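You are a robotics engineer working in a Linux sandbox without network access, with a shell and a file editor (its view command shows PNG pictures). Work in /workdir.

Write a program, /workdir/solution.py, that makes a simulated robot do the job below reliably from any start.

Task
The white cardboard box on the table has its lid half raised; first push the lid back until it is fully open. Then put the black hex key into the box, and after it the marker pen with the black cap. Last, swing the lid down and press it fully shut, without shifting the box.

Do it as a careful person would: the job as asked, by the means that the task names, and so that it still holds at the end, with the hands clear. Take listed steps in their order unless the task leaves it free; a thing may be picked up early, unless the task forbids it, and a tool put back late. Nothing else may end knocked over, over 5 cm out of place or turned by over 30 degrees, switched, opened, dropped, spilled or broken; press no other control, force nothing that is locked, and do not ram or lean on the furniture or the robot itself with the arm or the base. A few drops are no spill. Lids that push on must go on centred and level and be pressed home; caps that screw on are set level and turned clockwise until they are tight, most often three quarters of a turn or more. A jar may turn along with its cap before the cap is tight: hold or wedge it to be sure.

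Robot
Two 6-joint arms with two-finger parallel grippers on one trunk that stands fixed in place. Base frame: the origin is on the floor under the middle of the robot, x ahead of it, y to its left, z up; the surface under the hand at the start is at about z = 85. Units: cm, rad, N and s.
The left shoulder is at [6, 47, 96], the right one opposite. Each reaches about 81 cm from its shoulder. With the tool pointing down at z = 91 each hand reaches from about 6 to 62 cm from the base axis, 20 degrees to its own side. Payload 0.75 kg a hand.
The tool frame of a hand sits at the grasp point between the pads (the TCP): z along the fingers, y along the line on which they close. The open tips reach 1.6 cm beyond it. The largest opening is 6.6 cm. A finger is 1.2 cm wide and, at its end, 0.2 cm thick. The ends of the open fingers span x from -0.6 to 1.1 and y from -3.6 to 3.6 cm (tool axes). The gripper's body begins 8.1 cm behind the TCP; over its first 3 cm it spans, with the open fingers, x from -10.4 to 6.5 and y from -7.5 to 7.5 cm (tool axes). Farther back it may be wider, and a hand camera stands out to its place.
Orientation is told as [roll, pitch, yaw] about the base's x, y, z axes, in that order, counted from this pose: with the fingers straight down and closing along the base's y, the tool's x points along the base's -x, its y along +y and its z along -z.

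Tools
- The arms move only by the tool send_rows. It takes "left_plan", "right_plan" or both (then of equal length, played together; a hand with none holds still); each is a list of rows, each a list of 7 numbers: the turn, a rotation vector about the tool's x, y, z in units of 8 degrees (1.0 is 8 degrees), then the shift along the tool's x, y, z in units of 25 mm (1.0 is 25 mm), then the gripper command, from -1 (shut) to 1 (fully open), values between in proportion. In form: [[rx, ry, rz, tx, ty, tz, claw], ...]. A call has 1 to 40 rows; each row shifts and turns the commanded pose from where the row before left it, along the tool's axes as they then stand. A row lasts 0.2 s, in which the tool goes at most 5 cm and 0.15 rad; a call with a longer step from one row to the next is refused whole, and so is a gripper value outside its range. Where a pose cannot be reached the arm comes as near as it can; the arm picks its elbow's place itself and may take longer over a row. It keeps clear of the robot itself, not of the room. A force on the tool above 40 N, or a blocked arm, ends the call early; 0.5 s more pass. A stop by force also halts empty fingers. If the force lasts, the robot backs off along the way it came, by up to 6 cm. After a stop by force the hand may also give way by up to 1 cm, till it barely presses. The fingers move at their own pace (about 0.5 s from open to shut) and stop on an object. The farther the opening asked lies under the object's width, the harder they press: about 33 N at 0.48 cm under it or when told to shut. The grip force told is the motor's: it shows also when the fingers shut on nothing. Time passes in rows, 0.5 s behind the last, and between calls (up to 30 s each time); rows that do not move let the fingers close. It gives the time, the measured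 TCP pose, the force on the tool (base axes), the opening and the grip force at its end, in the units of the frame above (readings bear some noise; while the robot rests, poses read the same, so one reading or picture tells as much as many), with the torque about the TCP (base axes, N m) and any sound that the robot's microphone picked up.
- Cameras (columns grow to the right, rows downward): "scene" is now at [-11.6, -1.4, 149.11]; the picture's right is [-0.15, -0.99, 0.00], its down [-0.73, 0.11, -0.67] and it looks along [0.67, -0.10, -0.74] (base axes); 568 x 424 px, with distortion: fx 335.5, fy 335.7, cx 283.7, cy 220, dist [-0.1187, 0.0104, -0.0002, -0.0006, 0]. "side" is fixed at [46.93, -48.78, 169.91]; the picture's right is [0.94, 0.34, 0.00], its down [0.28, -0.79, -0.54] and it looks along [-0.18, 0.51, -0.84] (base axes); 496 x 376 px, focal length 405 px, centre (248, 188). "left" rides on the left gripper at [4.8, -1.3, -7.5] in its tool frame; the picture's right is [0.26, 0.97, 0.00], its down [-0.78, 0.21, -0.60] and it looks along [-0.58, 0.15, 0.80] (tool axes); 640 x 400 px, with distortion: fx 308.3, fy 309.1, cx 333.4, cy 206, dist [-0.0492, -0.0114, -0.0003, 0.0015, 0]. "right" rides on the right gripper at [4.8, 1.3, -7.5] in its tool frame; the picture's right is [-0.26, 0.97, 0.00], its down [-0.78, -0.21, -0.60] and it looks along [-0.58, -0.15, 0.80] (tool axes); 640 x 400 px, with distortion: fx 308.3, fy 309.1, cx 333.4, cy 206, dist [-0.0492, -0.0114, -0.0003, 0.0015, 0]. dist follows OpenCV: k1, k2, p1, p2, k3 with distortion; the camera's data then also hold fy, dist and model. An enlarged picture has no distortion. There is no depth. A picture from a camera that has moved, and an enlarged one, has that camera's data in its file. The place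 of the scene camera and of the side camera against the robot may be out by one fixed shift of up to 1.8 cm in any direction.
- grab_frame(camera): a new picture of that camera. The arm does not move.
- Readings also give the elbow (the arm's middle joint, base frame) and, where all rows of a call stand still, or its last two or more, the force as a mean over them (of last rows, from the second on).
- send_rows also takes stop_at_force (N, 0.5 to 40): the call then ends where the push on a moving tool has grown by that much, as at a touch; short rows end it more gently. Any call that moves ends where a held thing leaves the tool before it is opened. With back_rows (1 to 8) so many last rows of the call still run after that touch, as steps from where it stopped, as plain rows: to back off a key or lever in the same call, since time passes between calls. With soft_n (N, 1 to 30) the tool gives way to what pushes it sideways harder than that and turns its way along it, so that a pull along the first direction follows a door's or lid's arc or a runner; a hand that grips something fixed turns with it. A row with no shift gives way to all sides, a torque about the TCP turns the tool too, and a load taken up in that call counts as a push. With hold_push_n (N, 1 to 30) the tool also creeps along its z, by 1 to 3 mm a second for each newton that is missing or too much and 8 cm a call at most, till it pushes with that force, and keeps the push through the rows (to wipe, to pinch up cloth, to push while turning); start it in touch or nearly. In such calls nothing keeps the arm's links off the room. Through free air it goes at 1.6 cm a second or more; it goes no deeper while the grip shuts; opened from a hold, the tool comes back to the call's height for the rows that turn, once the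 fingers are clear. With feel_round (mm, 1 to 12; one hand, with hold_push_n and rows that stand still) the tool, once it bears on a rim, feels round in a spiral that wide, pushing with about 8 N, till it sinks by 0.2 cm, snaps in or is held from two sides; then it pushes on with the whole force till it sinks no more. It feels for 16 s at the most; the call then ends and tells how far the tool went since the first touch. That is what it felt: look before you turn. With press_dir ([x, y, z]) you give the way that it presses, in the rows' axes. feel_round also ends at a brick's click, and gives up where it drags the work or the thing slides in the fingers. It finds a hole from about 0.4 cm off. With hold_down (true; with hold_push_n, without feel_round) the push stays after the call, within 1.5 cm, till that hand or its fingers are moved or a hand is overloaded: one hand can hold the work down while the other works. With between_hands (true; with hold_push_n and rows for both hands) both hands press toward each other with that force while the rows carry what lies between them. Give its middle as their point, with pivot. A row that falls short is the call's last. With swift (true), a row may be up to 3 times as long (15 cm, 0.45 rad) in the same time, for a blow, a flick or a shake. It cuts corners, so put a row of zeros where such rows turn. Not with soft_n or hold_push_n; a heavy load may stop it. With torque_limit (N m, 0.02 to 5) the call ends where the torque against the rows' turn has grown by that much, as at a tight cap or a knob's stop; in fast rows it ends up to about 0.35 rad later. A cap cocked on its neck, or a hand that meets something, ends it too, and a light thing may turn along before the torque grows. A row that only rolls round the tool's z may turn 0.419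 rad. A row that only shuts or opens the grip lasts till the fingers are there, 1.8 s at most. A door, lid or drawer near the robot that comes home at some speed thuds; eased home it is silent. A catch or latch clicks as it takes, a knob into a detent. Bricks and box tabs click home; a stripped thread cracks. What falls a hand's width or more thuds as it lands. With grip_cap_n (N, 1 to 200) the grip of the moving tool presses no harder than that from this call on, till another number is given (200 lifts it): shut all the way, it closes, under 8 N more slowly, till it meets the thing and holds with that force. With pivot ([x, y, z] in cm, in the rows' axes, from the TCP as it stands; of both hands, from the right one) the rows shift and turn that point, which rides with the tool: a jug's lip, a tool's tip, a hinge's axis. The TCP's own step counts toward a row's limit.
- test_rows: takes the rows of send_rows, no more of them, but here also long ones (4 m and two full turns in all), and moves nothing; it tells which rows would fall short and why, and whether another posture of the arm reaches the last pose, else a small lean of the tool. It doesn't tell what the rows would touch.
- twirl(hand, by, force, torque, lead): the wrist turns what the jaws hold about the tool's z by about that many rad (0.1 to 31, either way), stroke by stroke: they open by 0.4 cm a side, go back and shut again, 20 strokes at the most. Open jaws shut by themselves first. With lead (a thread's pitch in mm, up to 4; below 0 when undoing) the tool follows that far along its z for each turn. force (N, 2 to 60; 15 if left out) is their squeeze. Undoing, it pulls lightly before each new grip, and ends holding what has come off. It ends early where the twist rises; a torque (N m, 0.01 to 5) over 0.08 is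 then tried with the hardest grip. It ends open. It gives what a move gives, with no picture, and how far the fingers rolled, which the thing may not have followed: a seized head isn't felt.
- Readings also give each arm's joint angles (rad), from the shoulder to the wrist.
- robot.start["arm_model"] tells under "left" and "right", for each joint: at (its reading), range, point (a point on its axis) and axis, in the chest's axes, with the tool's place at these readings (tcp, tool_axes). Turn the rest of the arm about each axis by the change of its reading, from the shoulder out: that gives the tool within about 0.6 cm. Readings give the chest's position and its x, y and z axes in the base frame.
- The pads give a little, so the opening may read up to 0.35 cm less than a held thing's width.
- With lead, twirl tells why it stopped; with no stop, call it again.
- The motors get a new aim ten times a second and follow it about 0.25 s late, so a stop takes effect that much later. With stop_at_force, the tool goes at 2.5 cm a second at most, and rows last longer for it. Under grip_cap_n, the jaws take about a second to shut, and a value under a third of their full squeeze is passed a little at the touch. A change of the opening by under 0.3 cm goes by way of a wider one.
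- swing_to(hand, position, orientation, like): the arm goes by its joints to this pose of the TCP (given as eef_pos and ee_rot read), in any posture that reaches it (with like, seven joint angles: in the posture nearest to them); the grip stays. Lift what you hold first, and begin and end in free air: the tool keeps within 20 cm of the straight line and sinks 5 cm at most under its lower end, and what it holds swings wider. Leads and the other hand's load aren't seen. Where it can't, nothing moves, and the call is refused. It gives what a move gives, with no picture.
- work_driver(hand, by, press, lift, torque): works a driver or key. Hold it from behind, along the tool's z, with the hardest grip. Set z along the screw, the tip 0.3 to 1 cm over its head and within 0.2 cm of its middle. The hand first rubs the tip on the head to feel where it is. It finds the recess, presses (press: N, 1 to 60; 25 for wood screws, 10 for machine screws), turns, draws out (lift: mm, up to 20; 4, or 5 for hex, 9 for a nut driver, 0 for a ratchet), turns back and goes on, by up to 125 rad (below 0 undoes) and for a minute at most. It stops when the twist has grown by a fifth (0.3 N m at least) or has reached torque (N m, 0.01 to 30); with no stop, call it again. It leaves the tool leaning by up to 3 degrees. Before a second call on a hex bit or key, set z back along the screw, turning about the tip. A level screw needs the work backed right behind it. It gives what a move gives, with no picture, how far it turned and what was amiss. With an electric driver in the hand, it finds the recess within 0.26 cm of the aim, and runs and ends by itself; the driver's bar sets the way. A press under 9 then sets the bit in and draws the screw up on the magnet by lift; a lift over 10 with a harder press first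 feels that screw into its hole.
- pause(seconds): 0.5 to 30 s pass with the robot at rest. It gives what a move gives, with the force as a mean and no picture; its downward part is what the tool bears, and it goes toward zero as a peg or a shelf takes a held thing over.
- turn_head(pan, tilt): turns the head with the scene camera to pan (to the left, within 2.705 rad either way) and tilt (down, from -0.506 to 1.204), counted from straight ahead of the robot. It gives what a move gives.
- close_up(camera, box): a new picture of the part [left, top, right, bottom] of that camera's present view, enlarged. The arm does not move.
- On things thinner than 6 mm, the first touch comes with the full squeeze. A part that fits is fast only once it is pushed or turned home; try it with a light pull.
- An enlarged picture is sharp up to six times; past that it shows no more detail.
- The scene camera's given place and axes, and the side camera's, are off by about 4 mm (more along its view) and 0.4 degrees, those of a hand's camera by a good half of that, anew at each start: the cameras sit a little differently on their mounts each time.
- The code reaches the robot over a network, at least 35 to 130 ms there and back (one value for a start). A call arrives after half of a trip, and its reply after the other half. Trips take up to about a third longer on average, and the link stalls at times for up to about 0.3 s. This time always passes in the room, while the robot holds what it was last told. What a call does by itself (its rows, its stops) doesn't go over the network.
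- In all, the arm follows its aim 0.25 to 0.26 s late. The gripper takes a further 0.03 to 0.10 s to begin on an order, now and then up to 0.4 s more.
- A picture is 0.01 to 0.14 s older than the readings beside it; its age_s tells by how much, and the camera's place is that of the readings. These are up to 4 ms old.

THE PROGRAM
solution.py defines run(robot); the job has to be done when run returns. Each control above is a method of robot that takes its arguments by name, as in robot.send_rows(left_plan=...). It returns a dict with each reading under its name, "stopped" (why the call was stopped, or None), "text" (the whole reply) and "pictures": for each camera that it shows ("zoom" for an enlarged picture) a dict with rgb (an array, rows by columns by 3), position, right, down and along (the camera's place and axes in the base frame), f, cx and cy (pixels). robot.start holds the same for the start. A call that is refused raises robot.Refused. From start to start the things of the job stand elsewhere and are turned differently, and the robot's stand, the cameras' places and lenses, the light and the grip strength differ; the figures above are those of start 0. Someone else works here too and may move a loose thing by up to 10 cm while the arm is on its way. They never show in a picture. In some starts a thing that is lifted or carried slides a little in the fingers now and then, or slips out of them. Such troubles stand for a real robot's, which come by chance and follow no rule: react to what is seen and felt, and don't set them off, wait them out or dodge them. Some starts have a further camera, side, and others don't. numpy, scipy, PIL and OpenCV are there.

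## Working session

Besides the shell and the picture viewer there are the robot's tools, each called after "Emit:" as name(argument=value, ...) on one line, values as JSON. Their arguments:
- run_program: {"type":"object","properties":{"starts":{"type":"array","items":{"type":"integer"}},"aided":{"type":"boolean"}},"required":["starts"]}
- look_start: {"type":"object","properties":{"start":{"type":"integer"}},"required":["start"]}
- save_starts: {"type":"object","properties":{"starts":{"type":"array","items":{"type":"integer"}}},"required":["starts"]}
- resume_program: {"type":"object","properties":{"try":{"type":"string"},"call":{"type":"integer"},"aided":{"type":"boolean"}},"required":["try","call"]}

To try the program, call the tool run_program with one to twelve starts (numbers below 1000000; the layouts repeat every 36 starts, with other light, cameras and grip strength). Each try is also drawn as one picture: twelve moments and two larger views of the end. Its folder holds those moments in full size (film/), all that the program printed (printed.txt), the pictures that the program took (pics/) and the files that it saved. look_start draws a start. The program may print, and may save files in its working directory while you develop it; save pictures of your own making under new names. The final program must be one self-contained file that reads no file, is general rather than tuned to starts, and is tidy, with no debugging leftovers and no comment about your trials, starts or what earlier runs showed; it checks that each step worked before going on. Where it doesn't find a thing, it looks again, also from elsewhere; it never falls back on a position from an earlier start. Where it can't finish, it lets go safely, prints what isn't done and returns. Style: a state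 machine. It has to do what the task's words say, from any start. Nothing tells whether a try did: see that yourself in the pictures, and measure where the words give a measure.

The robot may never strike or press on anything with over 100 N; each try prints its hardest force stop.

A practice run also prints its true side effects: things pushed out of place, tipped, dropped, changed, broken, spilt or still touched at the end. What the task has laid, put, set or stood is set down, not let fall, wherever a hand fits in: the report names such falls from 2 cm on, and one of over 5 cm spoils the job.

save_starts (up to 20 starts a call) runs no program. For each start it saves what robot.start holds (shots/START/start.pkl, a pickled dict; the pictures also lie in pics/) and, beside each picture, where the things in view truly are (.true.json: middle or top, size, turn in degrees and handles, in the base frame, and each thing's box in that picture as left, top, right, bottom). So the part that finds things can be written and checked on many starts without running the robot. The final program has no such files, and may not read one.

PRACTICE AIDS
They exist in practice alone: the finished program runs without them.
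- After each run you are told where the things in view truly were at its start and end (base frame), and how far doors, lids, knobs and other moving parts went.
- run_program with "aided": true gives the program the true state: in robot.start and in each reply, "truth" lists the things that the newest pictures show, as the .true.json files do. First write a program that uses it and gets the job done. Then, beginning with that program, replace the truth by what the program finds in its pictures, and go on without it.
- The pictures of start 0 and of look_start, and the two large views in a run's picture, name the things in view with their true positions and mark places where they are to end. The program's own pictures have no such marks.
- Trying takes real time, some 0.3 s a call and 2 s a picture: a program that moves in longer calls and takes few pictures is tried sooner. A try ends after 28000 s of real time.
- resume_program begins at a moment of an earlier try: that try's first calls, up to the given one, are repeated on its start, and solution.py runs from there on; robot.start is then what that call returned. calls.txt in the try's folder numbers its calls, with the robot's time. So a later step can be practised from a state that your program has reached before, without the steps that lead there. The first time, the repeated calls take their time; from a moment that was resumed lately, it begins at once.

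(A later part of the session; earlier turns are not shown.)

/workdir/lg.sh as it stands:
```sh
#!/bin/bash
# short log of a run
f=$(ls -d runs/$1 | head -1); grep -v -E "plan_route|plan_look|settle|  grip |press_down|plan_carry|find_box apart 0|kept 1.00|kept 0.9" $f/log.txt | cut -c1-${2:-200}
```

Emit:
run_program(starts=[302,303,304,305,306,307,308,309,310,337], aided=true)

```text
start 302: the program ran to its end; ended at 903 s after 672 calls; force stops 0; side effects: none; picture: runs/042_start302/film.png
truly, at the start (base frame, cm): box lid middle [41.7, 16.8, 99.7], turned to 74.9 degrees (shut 0.0, open 150.0); hex key middle [44.1, -7.4, 85.2], turned 138.0 degrees; toy box middle [44.7, 14.2, 89.3], turned 49.0 degrees; marker pen middle [38.6, -28.2, 85.9], turned -66.0 degrees; front left wheel middle [42.3, 37.5, 87.8], turned to 0.1 degrees (shut 0.0, open 360.0); car roof middle [48.2, 41.1, 93.3], turned -90.0 degrees; toy car middle [46.9, 41.2, 90.4], turned -90.0 degrees; rear left wheel middle [52.2, 37.4, 89.4], turned to 0.1 degrees (shut 0.0, open 360.0); front right wheel middle [57.9, -17.7, 89.7], turned to 0.0 degrees (shut 0.0, open 360.0); car roof middle [64.7, -14.4, 94.1], turned -35.0 degrees; front left wheel middle [58.5, 37.5, 90.5], turned to 0.3 degrees (shut 0.0, open 360.0); rear right wheel middle [63.6, -9.5, 89.7], turned to 0.0 degrees (shut 0.0, open 360.0); toy car middle [63.7, -15.8, 91.5], turned -35.0 degrees; front left wheel middle [39.4, 51.3, 87.8], turned to 0.1 degrees (shut 0.0, open 360.0); car roof middle [45.4, 54.9, 93.3], turned -91.0 degrees
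truly, at the end (base frame, cm): box lid middle [44.9, 14.1, 93.6], turned to -0.0 degrees (shut 0.0, open 150.0); hex key middle [44.8, 15.6, 85.6], turned 47.0 degrees; toy box middle [44.4, 14.5, 89.3], turned 49.0 degrees; marker pen middle [45.0, 12.3, 86.6], turned 25.0 degrees; car roof middle [45.4, 54.9, 93.3], turned -91.0 degrees; car roof middle [48.2, 41.1, 93.3], turned -90.0 degrees; front left wheel middle [39.4, 51.3, 87.8], turned to 0.1 degrees (shut 0.0, open 360.0); toy car middle [44.1, 54.9, 90.4], turned -91.0 degrees; front left wheel middle [42.3, 37.5, 87.8], turned to 0.1 degrees (shut 0.0, open 360.0); toy car middle [46.9, 41.2, 90.4], turned -90.0 degrees; rear left wheel middle [49.3, 51.2, 89.4], turned to 0.1 degrees (shut 0.0, open 360.0); rear left wheel middle [52.2, 37.4, 89.4], turned to 0.1 degrees (shut 0.0, open 360.0); front left wheel middle [55.6, 51.1, 90.5], turned to 0.3 degrees (shut 0.0, open 360.0); bonnet screw middle [59.6, 41.2, 93.3], turned -90.0 degrees; car roof middle [61.5, 54.7, 95.9], turned -91.0 degrees; front left wheel middle [58.5, 37.5, 90.5], turned to 0.3 degrees (shut 0.0, open 360.0)
truly, parts that move: box lid turns from 0 (shut) to 150 (open) degrees: 74.9 at the start, -0 to 150 on the way, -0 at the end; front left wheel turns from 0 (shut) to 360 (open) degrees: 0.1 at the start, 0.1 to 0.1 on the way, 0.1 at the end; rear left wheel turns from 0 (shut) to 360 (open) degrees: 0.1 at the start, 0.1 to 0.1 on the way, 0.1 at the end; front right wheel turns from 0 (shut) to 360 (open) degrees: 0 at the start, 0 to 0 on the way, 0 at the end; front left wheel turns from 0 (shut) to 360 (open) degrees: 0.3 at the start, 0.3 to 0.3 on the way, 0.3 at the end; rear right wheel turns from 0 (shut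) to 360 (open) degrees: 0 at the start, 0 to 0 on the way, 0 at the end; front left wheel turns from 0 (shut) to 360 (open) degrees: 0.1 at the start, 0.1 to 0.1 on the way, 0.1 at the end; rear left wheel turns from 0 (shut) to 360 (open) degrees: 0.1 at the start, 0.1 to 0.1 on the way, 0.1 at the end
The hex key lies in the box.
FETCH: the marker pen seems to have been moved
The marker pen lies in the box.
Done: key and pen are in the box, its lid is shut.

start 303: the program ran to its end; ended at 1033 s after 679 calls; force stops 0; side effects: none; picture: runs/042_start303/film.png
truly, at the start (base frame, cm): box lid middle [53.1, 4.3, 99.7], turned to 74.9 degrees (shut 0.0, open 150.0); hex key middle [41.4, -20.6, 85.2], turned -109.0 degrees; toy box middle [50.4, 7.2, 89.3], turned -137.0 degrees; marker pen middle [48.7, -49.1, 85.9], turned -127.0 degrees; front left wheel middle [42.3, 27.5, 87.8], turned to 0.1 degrees (shut 0.0, open 360.0); car roof middle [48.2, 31.1, 93.3], turned -90.0 degrees; toy car middle [46.9, 31.2, 90.4], turned -90.0 degrees; rear left wheel middle [52.2, 27.4, 89.4], turned to 0.1 degrees (shut 0.0, open 360.0); front left wheel middle [39.4, 41.3, 87.8], turned to 0.1 degrees (shut 0.0, open 360.0); front left wheel middle [58.5, 27.5, 90.5], turned to 0.3 degrees (shut 0.0, open 360.0); front right wheel middle [57.9, -27.7, 89.7], turned to 0.0 degrees (shut 0.0, open 360.0); car roof middle [45.4, 44.9, 93.3], turned -91.0 degrees
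truly, at the end (base frame, cm): box lid middle [50.2, 7.7, 93.6], turned to -0.0 degrees (shut 0.0, open 150.0); hex key middle [49.8, 5.0, 85.6], turned -134.0 degrees; toy box middle [50.6, 7.4, 89.3], turned -131.0 degrees; marker pen middle [51.6, 6.9, 86.3], turned -128.0 degrees; car roof middle [45.4, 44.9, 93.3], turned -91.0 degrees; front left wheel middle [39.4, 41.3, 87.8], turned to 0.1 degrees (shut 0.0, open 360.0); toy car middle [44.1, 44.9, 90.4], turned -91.0 degrees; car roof middle [48.2, 31.1, 93.3], turned -90.0 degrees; roof screw middle [48.8, 31.1, 93.5], turned -90.0 degrees; rear left wheel middle [49.3, 41.2, 89.4], turned to 0.1 degrees (shut 0.0, open 360.0); toy car middle [46.9, 31.2, 90.4], turned -90.0 degrees; front left wheel middle [42.3, 27.5, 87.8], turned to 0.1 degrees (shut 0.0, open 360.0); front left wheel middle [55.6, 41.1, 90.5], turned to 0.3 degrees (shut 0.0, open 360.0); car roof middle [61.5, 44.7, 95.9], turned -91.0 degrees; toy car middle [60.2, 44.7, 93.0], turned -91.0 degrees; rear left wheel middle [52.2, 27.4, 89.4], turned to 0.1 degrees (shut 0.0, open 360.0)
truly, parts that move: box lid turns from 0 (shut) to 150 (open) degrees: 74.9 at the start, -0 to 150 on the way, -0 at the end; front left wheel turns from 0 (shut) to 360 (open) degrees: 0.1 at the start, 0.1 to 0.1 on the way, 0.1 at the end; rear left wheel turns from 0 (shut) to 360 (open) degrees: 0.1 at the start, 0.1 to 0.3 on the way, 0.1 at the end; front left wheel turns from 0 (shut) to 360 (open) degrees: 0.1 at the start, 0.1 to 0.1 on the way, 0.1 at the end; front left wheel turns from 0 (shut) to 360 (open) degrees: 0.3 at the start, 0.3 to 0.3 on the way, 0.3 at the end; front right wheel turns from 0 (shut) to 360 (open) degrees: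 0 at the start, 0 to 0 on the way, 0 at the end; rear left wheel turns from 0 (shut) to 360 (open) degrees: 0.1 at the start, 0.1 to 0.1 on the way, 0.1 at the end; rear left wheel turns from 0 (shut) to 360 (open) degrees: 0.1 at the start, 0.1 to 0.1 on the way, 0.1 at the end
FETCH: the right arm: stopped in row 3 (right hand): the held thing left the tool; the commanded pose is now the measured 
The hex key lies in the box.
The marker pen lies in the box.
Done: key and pen are in the box, its lid is shut.

start 304: the program ran to its end; ended at 825 s after 606 calls; force stops 0; side effects: none; picture: runs/042_start304/film.png
truly, at the start (base frame, cm): box lid middle [46.9, -0.8, 99.7], turned to 74.9 degrees (shut 0.0, open 150.0); hex key middle [45.0, -20.5, 85.2], turned 109.0 degrees; toy box middle [48.6, -4.3, 89.3], turned 26.0 degrees; marker pen middle [40.3, -41.4, 85.9], turned 175.0 degrees; car roof middle [40.4, 44.9, 93.3], turned -91.0 degrees; roof screw middle [41.0, 44.9, 93.5], turned -91.0 degrees; bonnet screw middle [35.7, 45.0, 90.7], turned -91.0 degrees; toy car middle [39.1, 44.9, 90.4], turned -91.0 degrees; front left wheel middle [34.4, 41.3, 87.8], turned to 0.1 degrees (shut 0.0, open 360.0); car roof middle [43.2, 31.1, 93.3], turned -90.0 degrees; rear left wheel middle [44.3, 41.2, 89.4], turned to 0.1 degrees (shut 0.0, open 360.0); bonnet screw middle [38.5, 31.2, 90.7], turned -90.0 degrees; front right wheel middle [37.3, 34.9, 87.8], turned to 0.1 degrees (shut 0.0, open 360.0); toy car middle [41.9, 31.1, 90.4], turned -90.0 degrees; car roof middle [56.5, 44.7, 95.9], turned -91.0 degrees; front left wheel middle [50.6, 41.1, 90.5], turned to 0.3 degrees (shut 0.0, open 360.0)
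truly, at the end (base frame, cm): box lid middle [48.6, -4.9, 93.6], turned to -0.0 degrees (shut 0.0, open 150.0); hex key middle [47.0, -7.3, 85.6], turned -161.0 degrees; toy box middle [48.4, -4.4, 89.3], turned 26.0 degrees; marker pen middle [46.9, -4.0, 86.4], turned 26.0 degrees; car roof middle [40.4, 44.9, 93.3], turned -91.0 degrees; toy car middle [39.1, 44.9, 90.4], turned -91.0 degrees; front left wheel middle [34.4, 41.3, 87.8], turned to 0.1 degrees (shut 0.0, open 360.0); car roof middle [43.2, 31.1, 93.3], turned -90.0 degrees; rear left wheel middle [44.3, 41.2, 89.4], turned to 0.1 degrees (shut 0.0, open 360.0); toy car middle [41.9, 31.1, 90.4], turned -90.0 degrees; front left wheel middle [50.6, 41.1, 90.5], turned to 0.3 degrees (shut 0.0, open 360.0); car roof middle [56.5, 44.7, 95.9], turned -91.0 degrees; front left wheel middle [37.3, 27.5, 87.8], turned to 0.1 degrees (shut 0.0, open 360.0); toy car middle [55.2, 44.7, 93.0], turned -91.0 degrees; rear left wheel middle [47.2, 27.4, 89.4], turned to 0.1 degrees (shut 0.0, open 360.0); front right wheel middle [52.9, -27.7, 89.7], turned to 0.0 degrees (shut 0.0, open 360.0)
truly, parts that move: box lid turns from 0 (shut) to 150 (open) degrees: 74.9 at the start, -0 to 150 on the way, -0 at the end; front left wheel turns from 0 (shut) to 360 (open) degrees: 0.1 at the start, 0.1 to 0.1 on the way, 0.1 at the end; rear left wheel turns from 0 (shut) to 360 (open) degrees: 0.1 at the start, 0 to 0.1 on the way, 0.1 at the end; front right wheel turns from 0 (shut) to 360 (open) degrees: 0.1 at the start, 0 to 0.1 on the way, 0 at the end; front left wheel turns from 0 (shut) to 360 (open) degrees: 0.3 at the start, 0.3 to 0.3 on the way, 0.3 at the end; front right wheel turns from 0 (shut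) to 360 (open) degrees: 0.1 at the start, 0.1 to 0.1 on the way, 0.1 at the end; front right wheel turns from 0 (shut) to 360 (open) degrees: 0 at the start, 0 to 0 on the way, 0 at the end; front left wheel turns from 0 (shut) to 360 (open) degrees: 0.1 at the start, 0 to 0.1 on the way, 0.1 at the end
FETCH: the hex key is no longer under the hand
The hex key lies in the box.
The marker pen lies in the box.
Done: key and pen are in the box, its lid is shut.

start 305: the program ran to its end; ended at 848 s after 604 calls; force stops 0; side effects: hex key was let fall 2 cm into its place; picture: runs/042_start305/film.png
truly, at the start (base frame, cm): box lid middle [48.1, 4.6, 99.7], turned to 74.9 degrees (shut 0.0, open 150.0); hex key middle [38.0, -6.9, 85.2], turned 7.0 degrees; toy box middle [46.3, 8.1, 89.3], turned -153.0 degrees; marker pen middle [43.1, -29.5, 85.9], turned -136.0 degrees; front right wheel middle [52.9, -17.7, 89.7], turned to 0.0 degrees (shut 0.0, open 360.0); front left wheel middle [37.3, 37.5, 87.8], turned to 0.1 degrees (shut 0.0, open 360.0); car roof middle [59.7, -14.4, 94.1], turned -35.0 degrees; car roof middle [43.2, 41.1, 93.3], turned -90.0 degrees; toy car middle [58.7, -15.8, 91.5], turned -35.0 degrees; rear right wheel middle [58.6, -9.5, 89.7], turned to 0.0 degrees (shut 0.0, open 360.0); rear left wheel middle [47.2, 37.4, 89.4], turned to 0.1 degrees (shut 0.0, open 360.0); toy car middle [41.9, 41.2, 90.4], turned -90.0 degrees; front left wheel middle [53.5, 37.5, 90.5], turned to 0.3 degrees (shut 0.0, open 360.0)
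truly, at the end (base frame, cm): box lid middle [45.9, 8.8, 93.6], turned to -0.0 degrees (shut 0.0, open 150.0); hex key middle [45.1, 8.4, 85.6], turned 16.0 degrees; toy box middle [46.2, 8.2, 89.3], turned -153.0 degrees; marker pen middle [46.3, 7.9, 86.8], turned 27.0 degrees; car roof middle [40.4, 54.9, 93.3], turned -91.0 degrees; car roof middle [43.2, 41.1, 93.3], turned -90.0 degrees; front left wheel middle [34.4, 51.3, 87.8], turned to 0.1 degrees (shut 0.0, open 360.0); toy car middle [39.1, 54.9, 90.4], turned -91.0 degrees; toy car middle [41.9, 41.2, 90.4], turned -90.0 degrees; rear left wheel middle [44.3, 51.2, 89.4], turned to 0.1 degrees (shut 0.0, open 360.0); front left wheel middle [37.3, 37.5, 87.8], turned to 0.1 degrees (shut 0.0, open 360.0); rear left wheel middle [47.2, 37.4, 89.4], turned to 0.1 degrees (shut 0.0, open 360.0); front left wheel middle [50.6, 51.1, 90.5], turned to 0.3 degrees (shut 0.0, open 360.0); car roof middle [56.5, 54.7, 95.9], turned -91.0 degrees; toy car middle [55.2, 54.7, 93.0], turned -91.0 degrees; car roof middle [59.3, 41.1, 95.9], turned -90.0 degrees
truly, parts that move: box lid turns from 0 (shut) to 150 (open) degrees: 74.9 at the start, -0 to 150 on the way, -0 at the end; front right wheel turns from 0 (shut) to 360 (open) degrees: 0 at the start, 0 to 0 on the way, 0 at the end; front left wheel turns from 0 (shut) to 360 (open) degrees: 0.1 at the start, 0.1 to 0.1 on the way, 0.1 at the end; rear right wheel turns from 0 (shut) to 360 (open) degrees: 0 at the start, 0 to 0 on the way, 0 at the end; rear left wheel turns from 0 (shut) to 360 (open) degrees: 0.1 at the start, 0.1 to 0.3 on the way, 0.1 at the end; front left wheel turns from 0 (shut) to 360 (open) degrees: 0.3 at the start, 0.3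 to 0.3 on the way, 0.3 at the end; front left wheel turns from 0 (shut) to 360 (open) degrees: 0.1 at the start, 0.1 to 0.1 on the way, 0.1 at the end; rear left wheel turns from 0 (shut) to 360 (open) degrees: 0.1 at the start, 0.1 to 0.1 on the way, 0.1 at the end
The hex key lies in the box.
The marker pen lies in the box.
Done: key and pen are in the box, its lid is shut.

start 306: the program ran to its end; ended at 1052 s after 714 calls; force stops 0; side effects: box was pushed out of place; picture: runs/042_start306/film.png
truly, at the start (base frame, cm): box lid middle [48.8, 2.1, 99.7], turned to 74.9 degrees (shut 0.0, open 150.0); hex key middle [47.1, -21.9, 85.2], turned 178.0 degrees; toy box middle [48.3, -1.8, 89.3], turned -8.0 degrees; marker pen middle [39.6, -38.6, 85.9], turned -128.0 degrees; car roof middle [40.4, 44.9, 93.3], turned -91.0 degrees; roof screw middle [41.0, 44.9, 93.5], turned -91.0 degrees; bonnet screw middle [35.7, 45.0, 90.7], turned -91.0 degrees; toy car middle [39.1, 44.9, 90.4], turned -91.0 degrees; front left wheel middle [34.4, 41.3, 87.8], turned to 0.1 degrees (shut 0.0, open 360.0); car roof middle [43.2, 31.1, 93.3], turned -90.0 degrees; rear left wheel middle [44.3, 41.2, 89.4], turned to 0.1 degrees (shut 0.0, open 360.0); bonnet screw middle [38.5, 31.2, 90.7], turned -90.0 degrees; front right wheel middle [37.3, 34.9, 87.8], turned to 0.1 degrees (shut 0.0, open 360.0); car roof middle [56.5, 44.7, 95.9], turned -91.0 degrees; toy car middle [41.9, 31.1, 90.4], turned -90.0 degrees; front left wheel middle [50.6, 41.1, 90.5], turned to 0.3 degrees (shut 0.0, open 360.0)
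truly, at the end (base frame, cm): box lid middle [44.7, -24.8, 93.6], turned to -0.0 degrees (shut 0.0, open 150.0); hex key middle [46.6, -26.1, 85.6], turned -147.0 degrees; toy box middle [45.2, -25.1, 89.3], turned -128.0 degrees; marker pen middle [45.1, -25.3, 86.8], turned -129.0 degrees; car roof middle [40.4, 44.9, 93.3], turned -91.0 degrees; roof screw middle [41.0, 44.9, 93.5], turned -91.0 degrees; bonnet screw middle [35.7, 45.0, 90.7], turned -91.0 degrees; toy car middle [39.1, 44.9, 90.4], turned -91.0 degrees; front left wheel middle [34.4, 41.3, 87.8], turned to 0.1 degrees (shut 0.0, open 360.0); car roof middle [43.2, 31.1, 93.3], turned -90.0 degrees; bonnet screw middle [38.5, 31.2, 90.7], turned -90.0 degrees; rear left wheel middle [44.3, 41.2, 89.4], turned to 0.1 degrees (shut 0.0, open 360.0); front right wheel middle [37.3, 34.9, 87.8], turned to 0.1 degrees (shut 0.0, open 360.0); toy car middle [41.9, 31.1, 90.4], turned -90.0 degrees; front left wheel middle [50.6, 41.1, 90.5], turned to 0.3 degrees (shut 0.0, open 360.0); car roof middle [56.5, 44.7, 95.9], turned -91.0 degrees
truly, parts that move: box lid turns from 0 (shut) to 150 (open) degrees: 74.9 at the start, -0 to 150 on the way, -0 at the end; front left wheel turns from 0 (shut) to 360 (open) degrees: 0.1 at the start, 0.1 to 0.1 on the way, 0.1 at the end; rear left wheel turns from 0 (shut) to 360 (open) degrees: 0.1 at the start, 0.1 to 0.1 on the way, 0.1 at the end; front right wheel turns from 0 (shut) to 360 (open) degrees: 0.1 at the start, 0 to 0.1 on the way, 0.1 at the end; front left wheel turns from 0 (shut) to 360 (open) degrees: 0.3 at the start, 0.3 to 0.3 on the way, 0.3 at the end; front right wheel turns from 0 (shut) to 360 (open) degrees: 0.1 at the start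, 0.1 to 0.1 on the way, 0.1 at the end; front right wheel turns from 0 (shut) to 360 (open) degrees: 0 at the start, 0 to 0 on the way, 0 at the end; front left wheel turns from 0 (shut) to 360 (open) degrees: 0.1 at the start, 0.1 to 0.1 on the way, 0.1 at the end
SET_DOWN: the right arm: stopped in row 3 (right hand): the held thing left the tool; the commanded pose is now the measured 
RECOVER: the right arm: stopped in row 1 (right hand): the held thing left the tool; the commanded pose is now the measured 
The hex key cannot be picked up as planned.
No way found to carry what looks like the hex key.
SET_DOWN: the box seems to have been moved
RECOVER: the thing in the right hand has slipped
The hex key lies in the box.
The marker pen lies in the box.
Done: key and pen are in the box, its lid is shut.

start 307: the program ran to its end; ended at 795 s after 597 calls; force stops 0; side effects: none; picture: runs/042_start307/film.png
truly, at the start (base frame, cm): box lid middle [49.2, 6.7, 99.7], turned to 74.9 degrees (shut 0.0, open 150.0); hex key middle [47.0, -18.6, 85.2], turned -125.0 degrees; toy box middle [49.7, 2.8, 89.3], turned 7.0 degrees; marker pen middle [46.0, -35.7, 85.9], turned 33.0 degrees; car roof middle [45.4, 49.9, 93.3], turned -91.0 degrees; front right wheel middle [39.6, 53.7, 87.8], turned to 0.1 degrees (shut 0.0, open 360.0); toy car middle [44.1, 49.9, 90.4], turned -91.0 degrees; front left wheel middle [39.4, 46.3, 87.8], turned to 0.1 degrees (shut 0.0, open 360.0); rear right wheel middle [49.5, 53.5, 89.4], turned to 0.1 degrees (shut 0.0, open 360.0); rear left wheel middle [49.3, 46.2, 89.4], turned to 0.1 degrees (shut 0.0, open 360.0); front right wheel middle [55.8, 53.5, 90.5], turned to 0.3 degrees (shut 0.0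, open 360.0); car roof middle [48.2, 36.1, 93.3], turned -90.0 degrees; front left wheel middle [55.6, 46.1, 90.5], turned to 0.3 degrees (shut 0.0, open 360.0); car roof middle [61.5, 49.7, 95.9], turned -91.0 degrees; toy car middle [46.9, 36.1, 90.4], turned -90.0 degrees; toy car middle [60.2, 49.7, 93.0], turned -91.0 degrees
truly, at the end (base frame, cm): box lid middle [49.7, 2.3, 93.6], turned to -0.0 degrees (shut 0.0, open 150.0); hex key middle [46.8, 1.8, 85.6], turned -161.0 degrees; toy box middle [49.6, 2.9, 89.3], turned 6.0 degrees; marker pen middle [48.7, 2.1, 86.5], turned 6.0 degrees; car roof middle [45.4, 49.9, 93.3], turned -91.0 degrees; front left wheel middle [39.4, 46.3, 87.8], turned to 0.1 degrees (shut 0.0, open 360.0); toy car middle [44.1, 49.9, 90.4], turned -91.0 degrees; car roof middle [48.2, 36.1, 93.3], turned -90.0 degrees; rear left wheel middle [49.3, 46.2, 89.4], turned to 0.1 degrees (shut 0.0, open 360.0); toy car middle [46.9, 36.1, 90.4], turned -90.0 degrees; front left wheel middle [42.3, 32.5, 87.8], turned to 0.1 degrees (shut 0.0, open 360.0); front left wheel middle [55.6, 46.1, 90.5], turned to 0.3 degrees (shut 0.0, open 360.0); rear left wheel middle [52.2, 32.4, 89.4], turned to 0.1 degrees (shut 0.0, open 360.0); car roof middle [61.5, 49.7, 95.9], turned -91.0 degrees; toy car middle [60.2, 49.7, 93.0], turned -91.0 degrees; front left wheel middle [58.5, 32.5, 90.5], turned to 0.3 degrees (shut 0.0, open 360.0)
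truly, parts that move: box lid turns from 0 (shut) to 150 (open) degrees: 74.9 at the start, -0 to 150 on the way, -0 at the end; front right wheel turns from 0 (shut) to 360 (open) degrees: 0.1 at the start, 0.1 to 0.1 on the way, 0.1 at the end; front left wheel turns from 0 (shut) to 360 (open) degrees: 0.1 at the start, 0.1 to 0.1 on the way, 0.1 at the end; rear right wheel turns from 0 (shut) to 360 (open) degrees: 0.1 at the start, 0 to 0.1 on the way, 0 at the end; rear left wheel turns from 0 (shut) to 360 (open) degrees: 0.1 at the start, 0 to 0.1 on the way, 0.1 at the end; front right wheel turns from 0 (shut) to 360 (open) degrees: 0.3 at the start, 0.3 to 0.3 on the way, 0.3 at the end; front left wheel turns from 0 (shut) to 360 (open) degrees: 0.3 at the start, 0.3 to 0.3 on the way, 0.3 at the end; front left wheel turns from 0 (shut) to 360 (open) degrees: 0.1 at the start, 0.1 to 0.1 on the way, 0.1 at the end
The hex key lies in the box.
The marker pen lies in the box.
Done: key and pen are in the box, its lid is shut.

start 308: the program ran to its end; ended at 909 s after 645 calls; force stops 0; side effects: none; picture: runs/042_start308/film.png
truly, at the start (base frame, cm): box lid middle [48.9, 0.3, 99.7], turned to 74.9 degrees (shut 0.0, open 150.0); hex key middle [52.8, -18.6, 85.2], turned 161.0 degrees; toy box middle [47.9, 4.1, 89.3], turned -164.0 degrees; marker pen middle [54.0, -33.2, 85.9], turned -166.0 degrees; front left wheel middle [42.3, 32.5, 87.8], turned to 0.1 degrees (shut 0.0, open 360.0); car roof middle [48.2, 36.1, 93.3], turned -90.0 degrees; front right wheel middle [57.9, -22.7, 89.7], turned to 0.0 degrees (shut 0.0, open 360.0); toy car middle [46.9, 36.2, 90.4], turned -90.0 degrees; rear left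 wheel middle [52.2, 32.4, 89.4], turned to 0.1 degrees (shut 0.0, open 360.0); car roof middle [64.7, -19.4, 94.1], turned -35.0 degrees
truly, at the end (base frame, cm): box lid middle [47.7, 4.8, 93.6], turned to -0.0 degrees (shut 0.0, open 150.0); hex key middle [45.5, 3.8, 85.6], turned -139.0 degrees; toy box middle [47.9, 4.2, 89.3], turned -163.0 degrees; marker pen middle [45.9, 5.1, 86.6], turned -144.0 degrees; car roof middle [45.4, 49.9, 93.3], turned -91.0 degrees; front left wheel middle [39.4, 46.3, 87.8], turned to 0.1 degrees (shut 0.0, open 360.0); toy car middle [44.1, 49.9, 90.4], turned -91.0 degrees; car roof middle [48.2, 36.1, 93.3], turned -90.0 degrees; roof screw middle [48.8, 36.1, 93.5], turned -90.0 degrees; rear left wheel middle [49.3, 46.2, 89.4], turned to 0.1 degrees (shut 0.0, open 360.0); toy car middle [46.9, 36.2, 90.4], turned -90.0 degrees; front left wheel middle [42.3, 32.5, 87.8], turned to 0.1 degrees (shut 0.0, open 360.0); front left wheel middle [55.6, 46.1, 90.5], turned to 0.3 degrees (shut 0.0, open 360.0); car roof middle [61.5, 49.7, 95.9], turned -91.0 degrees; rear left wheel middle [52.2, 32.4, 89.4], turned to 0.1 degrees (shut 0.0, open 360.0); toy car middle [60.2, 49.7, 93.0], turned -91.0 degrees
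truly, parts that move: box lid turns from 0 (shut) to 150 (open) degrees: 74.9 at the start, -0 to 150 on the way, -0 at the end; front left wheel turns from 0 (shut) to 360 (open) degrees: 0.1 at the start, 0 to 0.1 on the way, 0.1 at the end; front right wheel turns from 0 (shut) to 360 (open) degrees: 0 at the start, 0 to 0 on the way, 0 at the end; rear left wheel turns from 0 (shut) to 360 (open) degrees: 0.1 at the start, 0.1 to 0.1 on the way, 0.1 at the end; front left wheel turns from 0 (shut) to 360 (open) degrees: 0.1 at the start, 0.1 to 0.1 on the way, 0.1 at the end; front left wheel turns from 0 (shut) to 360 (open) degrees: 0.3 at the start, 0.3 to 0.3 on the way, 0.3 at the end; front left wheel turns from 0 (shut) to 360 (open) degrees: 0.1 at the start, 0.1 to 0.1 on the way, 0.1 at the end; rear left wheel turns from 0 (shut) to 360 (open) degrees: 0.1 at the start, 0.1 to 0.1 on the way, 0.1 at the end
The hex key lies in the box.
The marker pen lies in the box.
Done: key and pen are in the box, its lid is shut.

start 309: the program ran to its end; ended at 1091 s after 672 calls; force stops 0; side effects: none; picture: runs/042_start309/film.png
truly, at the start (base frame, cm): box lid middle [43.4, 8.1, 99.7], turned to 74.9 degrees (shut 0.0, open 150.0); hex key middle [40.7, -21.0, 85.2], turned -73.0 degrees; toy box middle [45.7, 4.9, 89.3], turned 36.0 degrees; marker pen middle [47.5, -31.0, 85.9], turned 161.0 degrees; front left wheel middle [37.3, 32.5, 87.8], turned to 0.1 degrees (shut 0.0, open 360.0); car roof middle [43.2, 36.1, 93.3], turned -90.0 degrees; toy car middle [41.9, 36.2, 90.4], turned -90.0 degrees; front right wheel middle [52.9, -22.7, 89.7], turned to 0.0 degrees (shut 0.0, open 360.0); rear left wheel middle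 [47.2, 32.4, 89.4], turned to 0.1 degrees (shut 0.0, open 360.0); car roof middle [59.7, -19.4, 94.1], turned -35.0 degrees; rear right wheel middle [58.6, -14.5, 89.7], turned to 0.0 degrees (shut 0.0, open 360.0); front left wheel middle [53.5, 32.5, 90.5], turned to 0.3 degrees (shut 0.0, open 360.0); toy car middle [58.7, -20.8, 91.5], turned -35.0 degrees; front left wheel middle [34.4, 46.3, 87.8], turned to 0.1 degrees (shut 0.0, open 360.0); car roof middle [59.3, 36.1, 95.9], turned -90.0 degrees; car roof middle [40.4, 49.9, 93.3], turned -91.0 degrees
truly, at the end (base frame, cm): box lid middle [45.6, 4.9, 93.6], turned to -0.0 degrees (shut 0.0, open 150.0); hex key middle [44.5, 1.7, 85.6], turned 40.0 degrees; toy box middle [45.3, 5.3, 89.3], turned 36.0 degrees; marker pen middle [44.0, 4.7, 86.3], turned -141.0 degrees; car roof middle [40.4, 49.9, 93.3], turned -91.0 degrees; car roof middle [43.2, 36.1, 93.3], turned -90.0 degrees; front left wheel middle [34.4, 46.3, 87.8], turned to 0.1 degrees (shut 0.0, open 360.0); toy car middle [39.1, 49.9, 90.4], turned -91.0 degrees; rear left wheel middle [44.3, 46.2, 89.4], turned to 0.1 degrees (shut 0.0, open 360.0); toy car middle [41.9, 36.2, 90.4], turned -90.0 degrees; front left wheel middle [37.3, 32.5, 87.8], turned to 0.1 degrees (shut 0.0, open 360.0); front left wheel middle [50.6, 46.1, 90.5], turned to 0.3 degrees (shut 0.0, open 360.0); car roof middle [56.5, 49.7, 95.9], turned -91.0 degrees; rear left wheel middle [47.2, 32.4, 89.4], turned to 0.1 degrees (shut 0.0, open 360.0); toy car middle [55.2, 49.7, 93.0], turned -91.0 degrees; car roof middle [59.3, 36.1, 95.9], turned -90.0 degrees
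truly, parts that move: box lid turns from 0 (shut) to 150 (open) degrees: 74.9 at the start, -0 to 150 on the way, -0 at the end; front left wheel turns from 0 (shut) to 360 (open) degrees: 0.1 at the start, 0.1 to 0.1 on the way, 0.1 at the end; front right wheel turns from 0 (shut) to 360 (open) degrees: 0 at the start, 0 to 0 on the way, 0 at the end; rear left wheel turns from 0 (shut) to 360 (open) degrees: 0.1 at the start, 0.1 to 0.1 on the way, 0.1 at the end; rear right wheel turns from 0 (shut) to 360 (open) degrees: 0 at the start, 0 to 0 on the way, 0 at the end; front left wheel turns from 0 (shut) to 360 (open) degrees: 0.3 at the start, 0.3 to 0.3 on the way, 0.3 at the end; front left wheel turns from 0 (shut) to 360 (open) degrees: 0.1 at the start, 0.1 to 0.1 on the way, 0.1 at the end; rear left wheel turns from 0 (shut) to 360 (open) degrees: 0.1 at the start, 0.1 to 0.1 on the way, 0.1 at the end
SET_DOWN: the right arm: stopped in row 1 (right hand): the held thing left the tool; the commanded pose is now the measured 
FETCH: the hex key is no longer under the hand
The hex key lies in the box.
The marker pen lies in the box.
Done: key and pen are in the box, its lid is shut.

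start 310: the program ran to its end; ended at 845 s after 559 calls; force stops 0; side effects: none; picture: runs/042_start310/film.png
truly, at the start (base frame, cm): box lid middle [52.6, 2.3, 99.7], turned to 74.9 degrees (shut 0.0, open 150.0); hex key middle [39.7, -21.5, 85.2], turned -68.0 degrees; toy box middle [48.9, 1.0, 89.3], turned -70.0 degrees; marker pen middle [50.6, -36.3, 85.9], turned 92.0 degrees; front left wheel middle [42.3, 32.5, 87.8], turned to 0.1 degrees (shut 0.0, open 360.0); bonnet screw middle [43.5, 36.2, 90.7], turned -90.0 degrees; car roof middle [48.2, 36.1, 93.3], turned -90.0 degrees; toy car middle [46.9, 36.2, 90.4], turned -90.0 degrees; front right wheel middle [57.9, -22.7, 89.7], turned to 0.0 degrees (shut 0.0, open 360.0); rear left wheel middle [52.2, 32.4, 89.4], turned to 0.1 degrees (shut 0.0, open 360.0); car roof middle [64.7, -19.4, 94.1], turned -35.0 degrees
truly, at the end (base frame, cm): box lid middle [48.2, 0.9, 93.6], turned to -0.0 degrees (shut 0.0, open 150.0); hex key middle [50.9, -4.1, 85.6], turned -161.0 degrees; toy box middle [48.7, 1.1, 89.3], turned -71.0 degrees; marker pen middle [50.7, 0.8, 86.6], turned 94.0 degrees; car roof middle [45.4, 49.9, 93.3], turned -91.0 degrees; front left wheel middle [39.4, 46.3, 87.8], turned to 0.1 degrees (shut 0.0, open 360.0); toy car middle [44.1, 49.9, 90.4], turned -91.0 degrees; car roof middle [48.2, 36.1, 93.3], turned -90.0 degrees; rear left wheel middle [49.3, 46.2, 89.4], turned to 0.1 degrees (shut 0.0, open 360.0); toy car middle [46.9, 36.2, 90.4], turned -90.0 degrees; front left wheel middle [42.3, 32.5, 87.8], turned to 0.1 degrees (shut 0.0, open 360.0); front left wheel middle [55.6, 46.1, 90.5], turned to 0.3 degrees (shut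 0.0, open 360.0); car roof middle [61.5, 49.7, 95.9], turned -91.0 degrees; rear left wheel middle [52.2, 32.4, 89.4], turned to 0.1 degrees (shut 0.0, open 360.0); toy car middle [60.2, 49.7, 93.0], turned -91.0 degrees; front left wheel middle [58.5, 32.5, 90.5], turned to 0.3 degrees (shut 0.0, open 360.0)
truly, parts that move: box lid turns from 0 (shut) to 150 (open) degrees: 74.9 at the start, -0 to 150 on the way, -0 at the end; front left wheel turns from 0 (shut) to 360 (open) degrees: 0.1 at the start, 0 to 0.1 on the way, 0 at the end; front right wheel turns from 0 (shut) to 360 (open) degrees: 0 at the start, 0 to 0 on the way, 0 at the end; rear left wheel turns from 0 (shut) to 360 (open) degrees: 0.1 at the start, 0.1 to 0.1 on the way, 0.1 at the end; front left wheel turns from 0 (shut) to 360 (open) degrees: 0.1 at the start, 0.1 to 0.1 on the way, 0.1 at the end; rear left wheel turns from 0 (shut) to 360 (open) degrees: 0.1 at the start, 0.1 to 0.1 on the way, 0.1 at the end; front left wheel turns from 0 (shut) to 360 (open) degrees: 0.1 at the start, 0.1 to 0.1 on the way, 0.1 at the end; front left wheel turns from 0 (shut) to 360 (open) degrees: 0.3 at the start, 0.3 to 0.3 on the way, 0.3 at the end
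FETCH: the hex key is no longer under the hand
The hex key lies in the box.
The marker pen lies in the box.
Done: key and pen are in the box, its lid is shut.

start 337: the program ran to its end; ended at 944 s after 636 calls; force stops 0; side effects: none; picture: runs/042_start337/film.png
truly, at the start (base frame, cm): box lid middle [41.7, 5.5, 99.7], turned to 74.9 degrees (shut 0.0, open 150.0); hex key middle [45.3, -27.5, 85.2], turned -123.0 degrees; toy box middle [40.3, 9.2, 89.3], turned -160.0 degrees; marker pen middle [34.6, -52.9, 85.9], turned 119.0 degrees; front right wheel middle [52.9, -22.7, 89.7], turned to 0.0 degrees (shut 0.0, open 360.0); car roof middle [59.7, -19.4, 94.1], turned -35.0 degrees; front left wheel middle [37.3, 32.5, 87.8], turned to 0.1 degrees (shut 0.0, open 360.0); car roof middle [43.2, 36.1, 93.3], turned -90.0 degrees; toy car middle [58.7, -20.8, 91.5], turned -35.0 degrees; rear right wheel middle [58.6, -14.5, 89.7], turned to 0.0 degrees (shut 0.0, open 360.0); rear left wheel middle [47.2, 32.4, 89.4], turned to 0.1 degrees (shut 0.0, open 360.0); front left wheel middle [58.9, -26.9, 89.7], turned to 0.0 degrees (shut 0.0, open 360.0); toy car middle [41.9, 36.1, 90.4], turned -90.0 degrees; front left wheel middle [53.5, 32.5, 90.5], turned to 0.3 degrees (shut 0.0, open 360.0)
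truly, at the end (base frame, cm): box lid middle [40.3, 9.5, 93.6], turned to -0.0 degrees (shut 0.0, open 150.0); hex key middle [41.4, 10.7, 85.6], turned 10.0 degrees; toy box middle [40.5, 9.0, 89.3], turned -159.0 degrees; marker pen middle [39.2, 9.8, 86.7], turned 34.0 degrees; car roof middle [40.4, 49.9, 93.3], turned -91.0 degrees; front left wheel middle [34.4, 46.3, 87.8], turned to 0.1 degrees (shut 0.0, open 360.0); car roof middle [43.2, 36.1, 93.3], turned -90.0 degrees; toy car middle [39.1, 49.9, 90.4], turned -91.0 degrees; rear left wheel middle [44.3, 46.2, 89.4], turned to 0.1 degrees (shut 0.0, open 360.0); toy car middle [41.9, 36.1, 90.4], turned -90.0 degrees; front left wheel middle [37.3, 32.5, 87.8], turned to 0.1 degrees (shut 0.0, open 360.0); front left wheel middle [50.6, 46.1, 90.5], turned to 0.3 degrees (shut 0.0, open 360.0); car roof middle [56.5, 49.7, 95.9], turned -91.0 degrees; rear left wheel middle [47.2, 32.4, 89.4], turned to 0.1 degrees (shut 0.0, open 360.0); toy car middle [55.2, 49.7, 93.0], turned -91.0 degrees; front left wheel middle [53.5, 32.5, 90.5], turned to 0.3 degrees (shut 0.0, open 360.0)
truly, parts that move: box lid turns from 0 (shut) to 150 (open) degrees: 74.9 at the start, -0 to 150 on the way, -0 at the end; front right wheel turns from 0 (shut) to 360 (open) degrees: 0 at the start, 0 to 0 on the way, 0 at the end; front left wheel turns from 0 (shut) to 360 (open) degrees: 0.1 at the start, 0.1 to 0.1 on the way, 0.1 at the end; rear right wheel turns from 0 (shut) to 360 (open) degrees: 0 at the start, 0 to 0 on the way, 0 at the end; rear left wheel turns from 0 (shut) to 360 (open) degrees: 0.1 at the start, 0.1 to 0.3 on the way, 0.1 at the end; front left wheel turns from 0 (shut) to 360 (open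) degrees: 0 at the start, 0 to 0 on the way, 0 at the end; front left wheel turns from 0 (shut) to 360 (open) degrees: 0.3 at the start, 0.3 to 0.3 on the way, 0.3 at the end; front left wheel turns from 0 (shut) to 360 (open) degrees: 0.1 at the start, 0.1 to 0.1 on the way, 0.1 at the end
The hex key lies in the box.
FETCH: the marker pen is no longer under the hand
The marker pen lies in the box.
Done: key and pen are in the box, its lid is shut.
```

```bash
cd /workdir; bash lg.sh 042_start306 200 | sed -n '14,100p'
```

```text
[ 87   110s] survey ========== cpu 38
[ 98   123s]   measure_box box [48.64 -3.53] yaw 352.2 lid 149.5 | err [ 0.34 -1.73] 0.2 true lid 150.0 q 0.78 seen 0.99 (0.7s)
[ 99   123s]   find marker pen [ 39.94 -40.18] yaw 234 side 1 sc 0.95 | err [ 0.34 -1.58] 2 z 85.9 (0.6s)
[100   123s]   find hex key [ 47.45 -22.15] yaw 178 side 1 sc 1.00 | err [ 0.29 -1.79] -0 z 85.2 (0.9s)
[100   123s] next_action marker pen [ 39.94 -40.18] yaw 234 side 1 sc 0.95 | err [ 0.34 -1.58] 2 z 85.9 ; hex key [ 47.45 -22.15] yaw 178 side 1 sc 1.00 | err [ 0.29 -1.79] -0 z 85.2
[100   123s]   plan hex key lid 150 r cost 1.39 grip [0.9  0.23 0.04 0.27] spot [46.35 -2.57] (2.2s)
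[100   123s] fetch ========== cpu 45
[114   152s]   learn right saw [ 0.32 -0.05 -0.09] [ 0.01 -0.2   0.07] sd [0.22 0.27 0.14] [0.1  0.07 0.06] total [-3.41  1.17 -0.97] [ 0.56 -1.9   0.  ] (0.0s)
[114   152s]   calibrate q 0.63 seen 0.85 (10.2s)
[123   166s]   look_for hex key [ 47.12 -22.14] yaw 180 side 1 sc 0.99 | err [-0.03 -1.79] 2 z 85.2 (0.2s)
[135   188s]   find_again hex key [ 47.28 -21.95] yaw 177 side 1 sc 0.90 | err [ 0.13 -1.6 ] -1 z 85.2 (0.0s)
[135   188s]   line_up [ 0.01  0.29  0.   -0.04] (0.1s)
[141   198s]   height right 0.07 (0.0s)
[145   203s]   watch_load marks 3009 (0.0s)
[149   207s] set_down ========== cpu 78
[156   216s] TEXT heard: thud | stopped in row 3 (right hand): the held thing left the tool; the commanded pose is now the measured one
[156   216s] PRINT SET_DOWN: the right arm: stopped in row 3 (right hand): the held thing left the tool; the commanded pose is now the measured 
[156   216s] recover ========== cpu 83
[156   216s] retrace right 18 -> 18
[157   217s] TEXT stopped in row 1 (right hand): the held thing left the tool; the commanded pose is now the measured one
[157   217s] PRINT RECOVER: the right arm: stopped in row 1 (right hand): the held thing left the tool; the commanded pose is now the measured 
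[157   217s] recover ========== cpu 83
[157   217s] retrace right 18 -> 18
[160   220s] survey ========== cpu 83
[171   234s]   measure_box box [48.67 -3.43] yaw 352.3 lid 149.2 | err [ 0.37 -1.73] 0.3 true lid 150.0 q 0.78 seen 0.99 (0.8s)
[172   234s]   find marker pen [ 39.89 -40.2 ] yaw 235 side 1 sc 0.96 | err [ 0.29 -1.6 ] 3 z 85.9 (0.7s)
[174   234s]   find None (2.1s)
[174   234s] next_action marker pen [ 39.89 -40.2 ] yaw 235 side 1 sc 0.96 | err [ 0.29 -1.6 ] 3 z 85.9
[174   234s] search ========== cpu 89
[183   254s]   look_for hex key [ 51.19 -11.05] yaw 185 side -1 sc 0.81 | err [ 0.51 -1.4 ] 2 z 86.5 (0.4s)
[183   254s] survey ========== cpu 95
[191   264s]   measure_box box [48.67 -3.45] yaw 352.2 lid 149.4 | err [ 0.37 -1.75] 0.2 true lid 150.0 q 0.78 seen 0.99 (0.7s)
[192   264s]   find marker pen [ 39.91 -40.21] yaw 234 side 1 sc 0.95 | err [ 0.31 -1.61] 2 z 85.9 (0.6s)
[194   264s]   find None (1.9s)
[194   264s] next_action marker pen [ 39.91 -40.21] yaw 234 side 1 sc 0.95 | err [ 0.31 -1.61] 2 z 85.9 ; hex key [ 51.19 -11.05] yaw 185 side -1 sc 0.81 | err [ 0.51 -1.4 ] 2 z 86.5
[194   264s]   plan hex key lid 150 r cost 9.29 grip [ 0.   -0.65 -0.22  3.35] spot [48.27 -4.94] (20.2s)
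[194   264s] fetch ========== cpu 121
[204   304s]   learn right saw [2.04 0.1  0.24] [-0.14 -0.27 -0.19] sd [0.31 0.23 0.15] [0.1  0.13 0.06] total [-2.59  1.29 -0.31] [ 0.49 -1.85  0.  ] (0.0s)
[204   304s]   calibrate q 0.64 seen 0.94 (9.2s)
[213   321s]   look_for hex key [ 51.13 -10.86] yaw 185 side -1 sc 0.82 | err [ 0.45 -1.21] 2 z 86.5 (0.2s)
[213   321s] PRINT The hex key cannot be picked up as planned.
[213   321s]   plan hex key lid 150 None (16.9s)
[213   321s] fetch ========== cpu 159
[213   321s] PRINT No way found to carry what looks like the hex key.
[213   321s] search ========== cpu 159
[220   351s]   look_for hex key [ 50.96 -10.81] yaw 184 side -1 sc 0.83 | err [ 0.28 -1.17] 1 z 86.5 (0.4s)
[220   351s] survey ========== cpu 167
[228   362s]   measure_box box [48.67 -3.44] yaw 352.2 lid 149.3 | err [ 0.37 -1.74] 0.2 true lid 150.0 q 0.78 seen 0.99 (0.8s)
[229   362s]   find marker pen [ 39.82 -40.29] yaw 235 side 1 sc 0.95 | err [ 0.22 -1.69] 3 z 85.9 (0.7s)
[231   362s]   find None (2.1s)
[231   362s] next_action marker pen [ 39.82 -40.29] yaw 235 side 1 sc 0.95 | err [ 0.22 -1.69] 3 z 85.9 ; hex key [ 50.96 -10.81] yaw 184 side -1 sc 0.83 | err [ 0.28 -1.17] 1 z 86.5
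[231   362s]   plan hex key lid 150 rr cost 11.04 grip [0.09 0.24 0.04 0.09] spot [ 40.53 -20.12] (20.0s)
[231   362s] fetch ========== cpu 193
[245   408s]   look_for hex key [ 51.17 -10.45] yaw 186 side -1 sc 0.82 | err [ 0.49 -0.8 ] 3 z 86.5 (0.2s)
[271   455s]   find_again hex key [ 50.32 -10.41] yaw 181 side -1 sc 0.87 | err [-0.36 -0.76] -2 z 86.5 (0.0s)
[271   455s]   line_up [ 0.   -0.12  0.   -0.08] (0.1s)
[277   465s]   height right 0.34 (0.0s)
[281   470s]   watch_load marks 680 (0.0s)
[285   474s] set_down ========== cpu 232
[288   476s]   find_box apart 6.1 q 0.52 seen 0.80 (2.1s)
[288   476s] PRINT SET_DOWN: the box seems to have been moved
[288   476s] recover ========== cpu 234
[288   476s] retrace right 23 -> 22
[293   485s]   kept 0.03 0.00
[293   485s] PRINT RECOVER: the thing in the right hand has slipped
[293   485s] recover ========== cpu 236
[293   485s]   plan_laying [ 37.89 -27.58  86.6    0.9    0.     0.  ] [ 43.45 -20.5   99.5    0.9    0.     0.  ] (0.6s)
[293   485s] retrace right 22 -> 21
[295   490s] retrace right 21 -> 20
[298   496s] retrace right 20 -> 19
[301   502s] retrace right 19 -> 18
[335   562s]   height right 0.60 (0.0s)
[340   569s] survey ========== cpu 251
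[350   580s]   find_box apart 46.7 q 0.70 seen 0.99 (2.0s)
[351   580s]   measure_box box [ 45.63 -26.77] yaw 231.4 lid 151.6 | err [ 0.33 -1.67] -0.6 true lid 150.0 q 0.81 seen 0.97 q 0.69 seen 0.98 (1.2s)
[352   580s]   find marker pen [ 38.15 -42.38] yaw 235 side 1 sc 0.94 | err [ 0.35 -1.58] 3 z 85.9 (0.6s)
[353   580s]   find hex key [ 50.7  -12.18] yaw 176 side 1 sc 1.00 | err [ 0.14 -1.83] -2 z 85.2 (0.7s)
[353   580s] next_action marker pen [ 38.15 -42.38] yaw 235 side 1 sc 0.94 | err [ 0.35 -1.58] 3 z 85.9 ; hex key [ 50.7  -12.18] yaw 176 side 1 sc 1.00 | err [ 0.14 -1.83] -2 z 85.2
[353   580s]   plan hex key lid 150 r cost 1.53 grip [0.78 0.21 0.09 1.23] spot [ 46.   -26.81] (2.1s)
[353   580s] fetch ========== cpu 258
[362   601s]   learn right saw [ 0.48 -1.6  -0.41] [-0.5  -0.12  0.01] sd [0.23 0.26 0.13] [0.08 0.08 0.06] total [-1.24  1.52 -0.52] [ 0.24 -1.95  0.  ] (0.0s)
[362   601s]   calibrate q 0.63 seen 0.88 (8.2s)
[373   617s]   look_for hex key [ 50.79 -12.02] yaw 176 side 1 sc 0.97 | err [ 0.23 -1.67] -2 z 85.2 (0.2s)
[395   649s]   find_again hex key [ 50.47 -11.89] yaw 178 side 1 sc 0.98 | err [-0.08 -1.54] -0 z 85.2 (0.0s)
[395   649s]   line_up [0.   0.07 0.   0.03] (0.0s)
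[405   662s]   height right 0.05 (0.0s)
[409   667s]   watch_load marks 2832 (0.0s)
```

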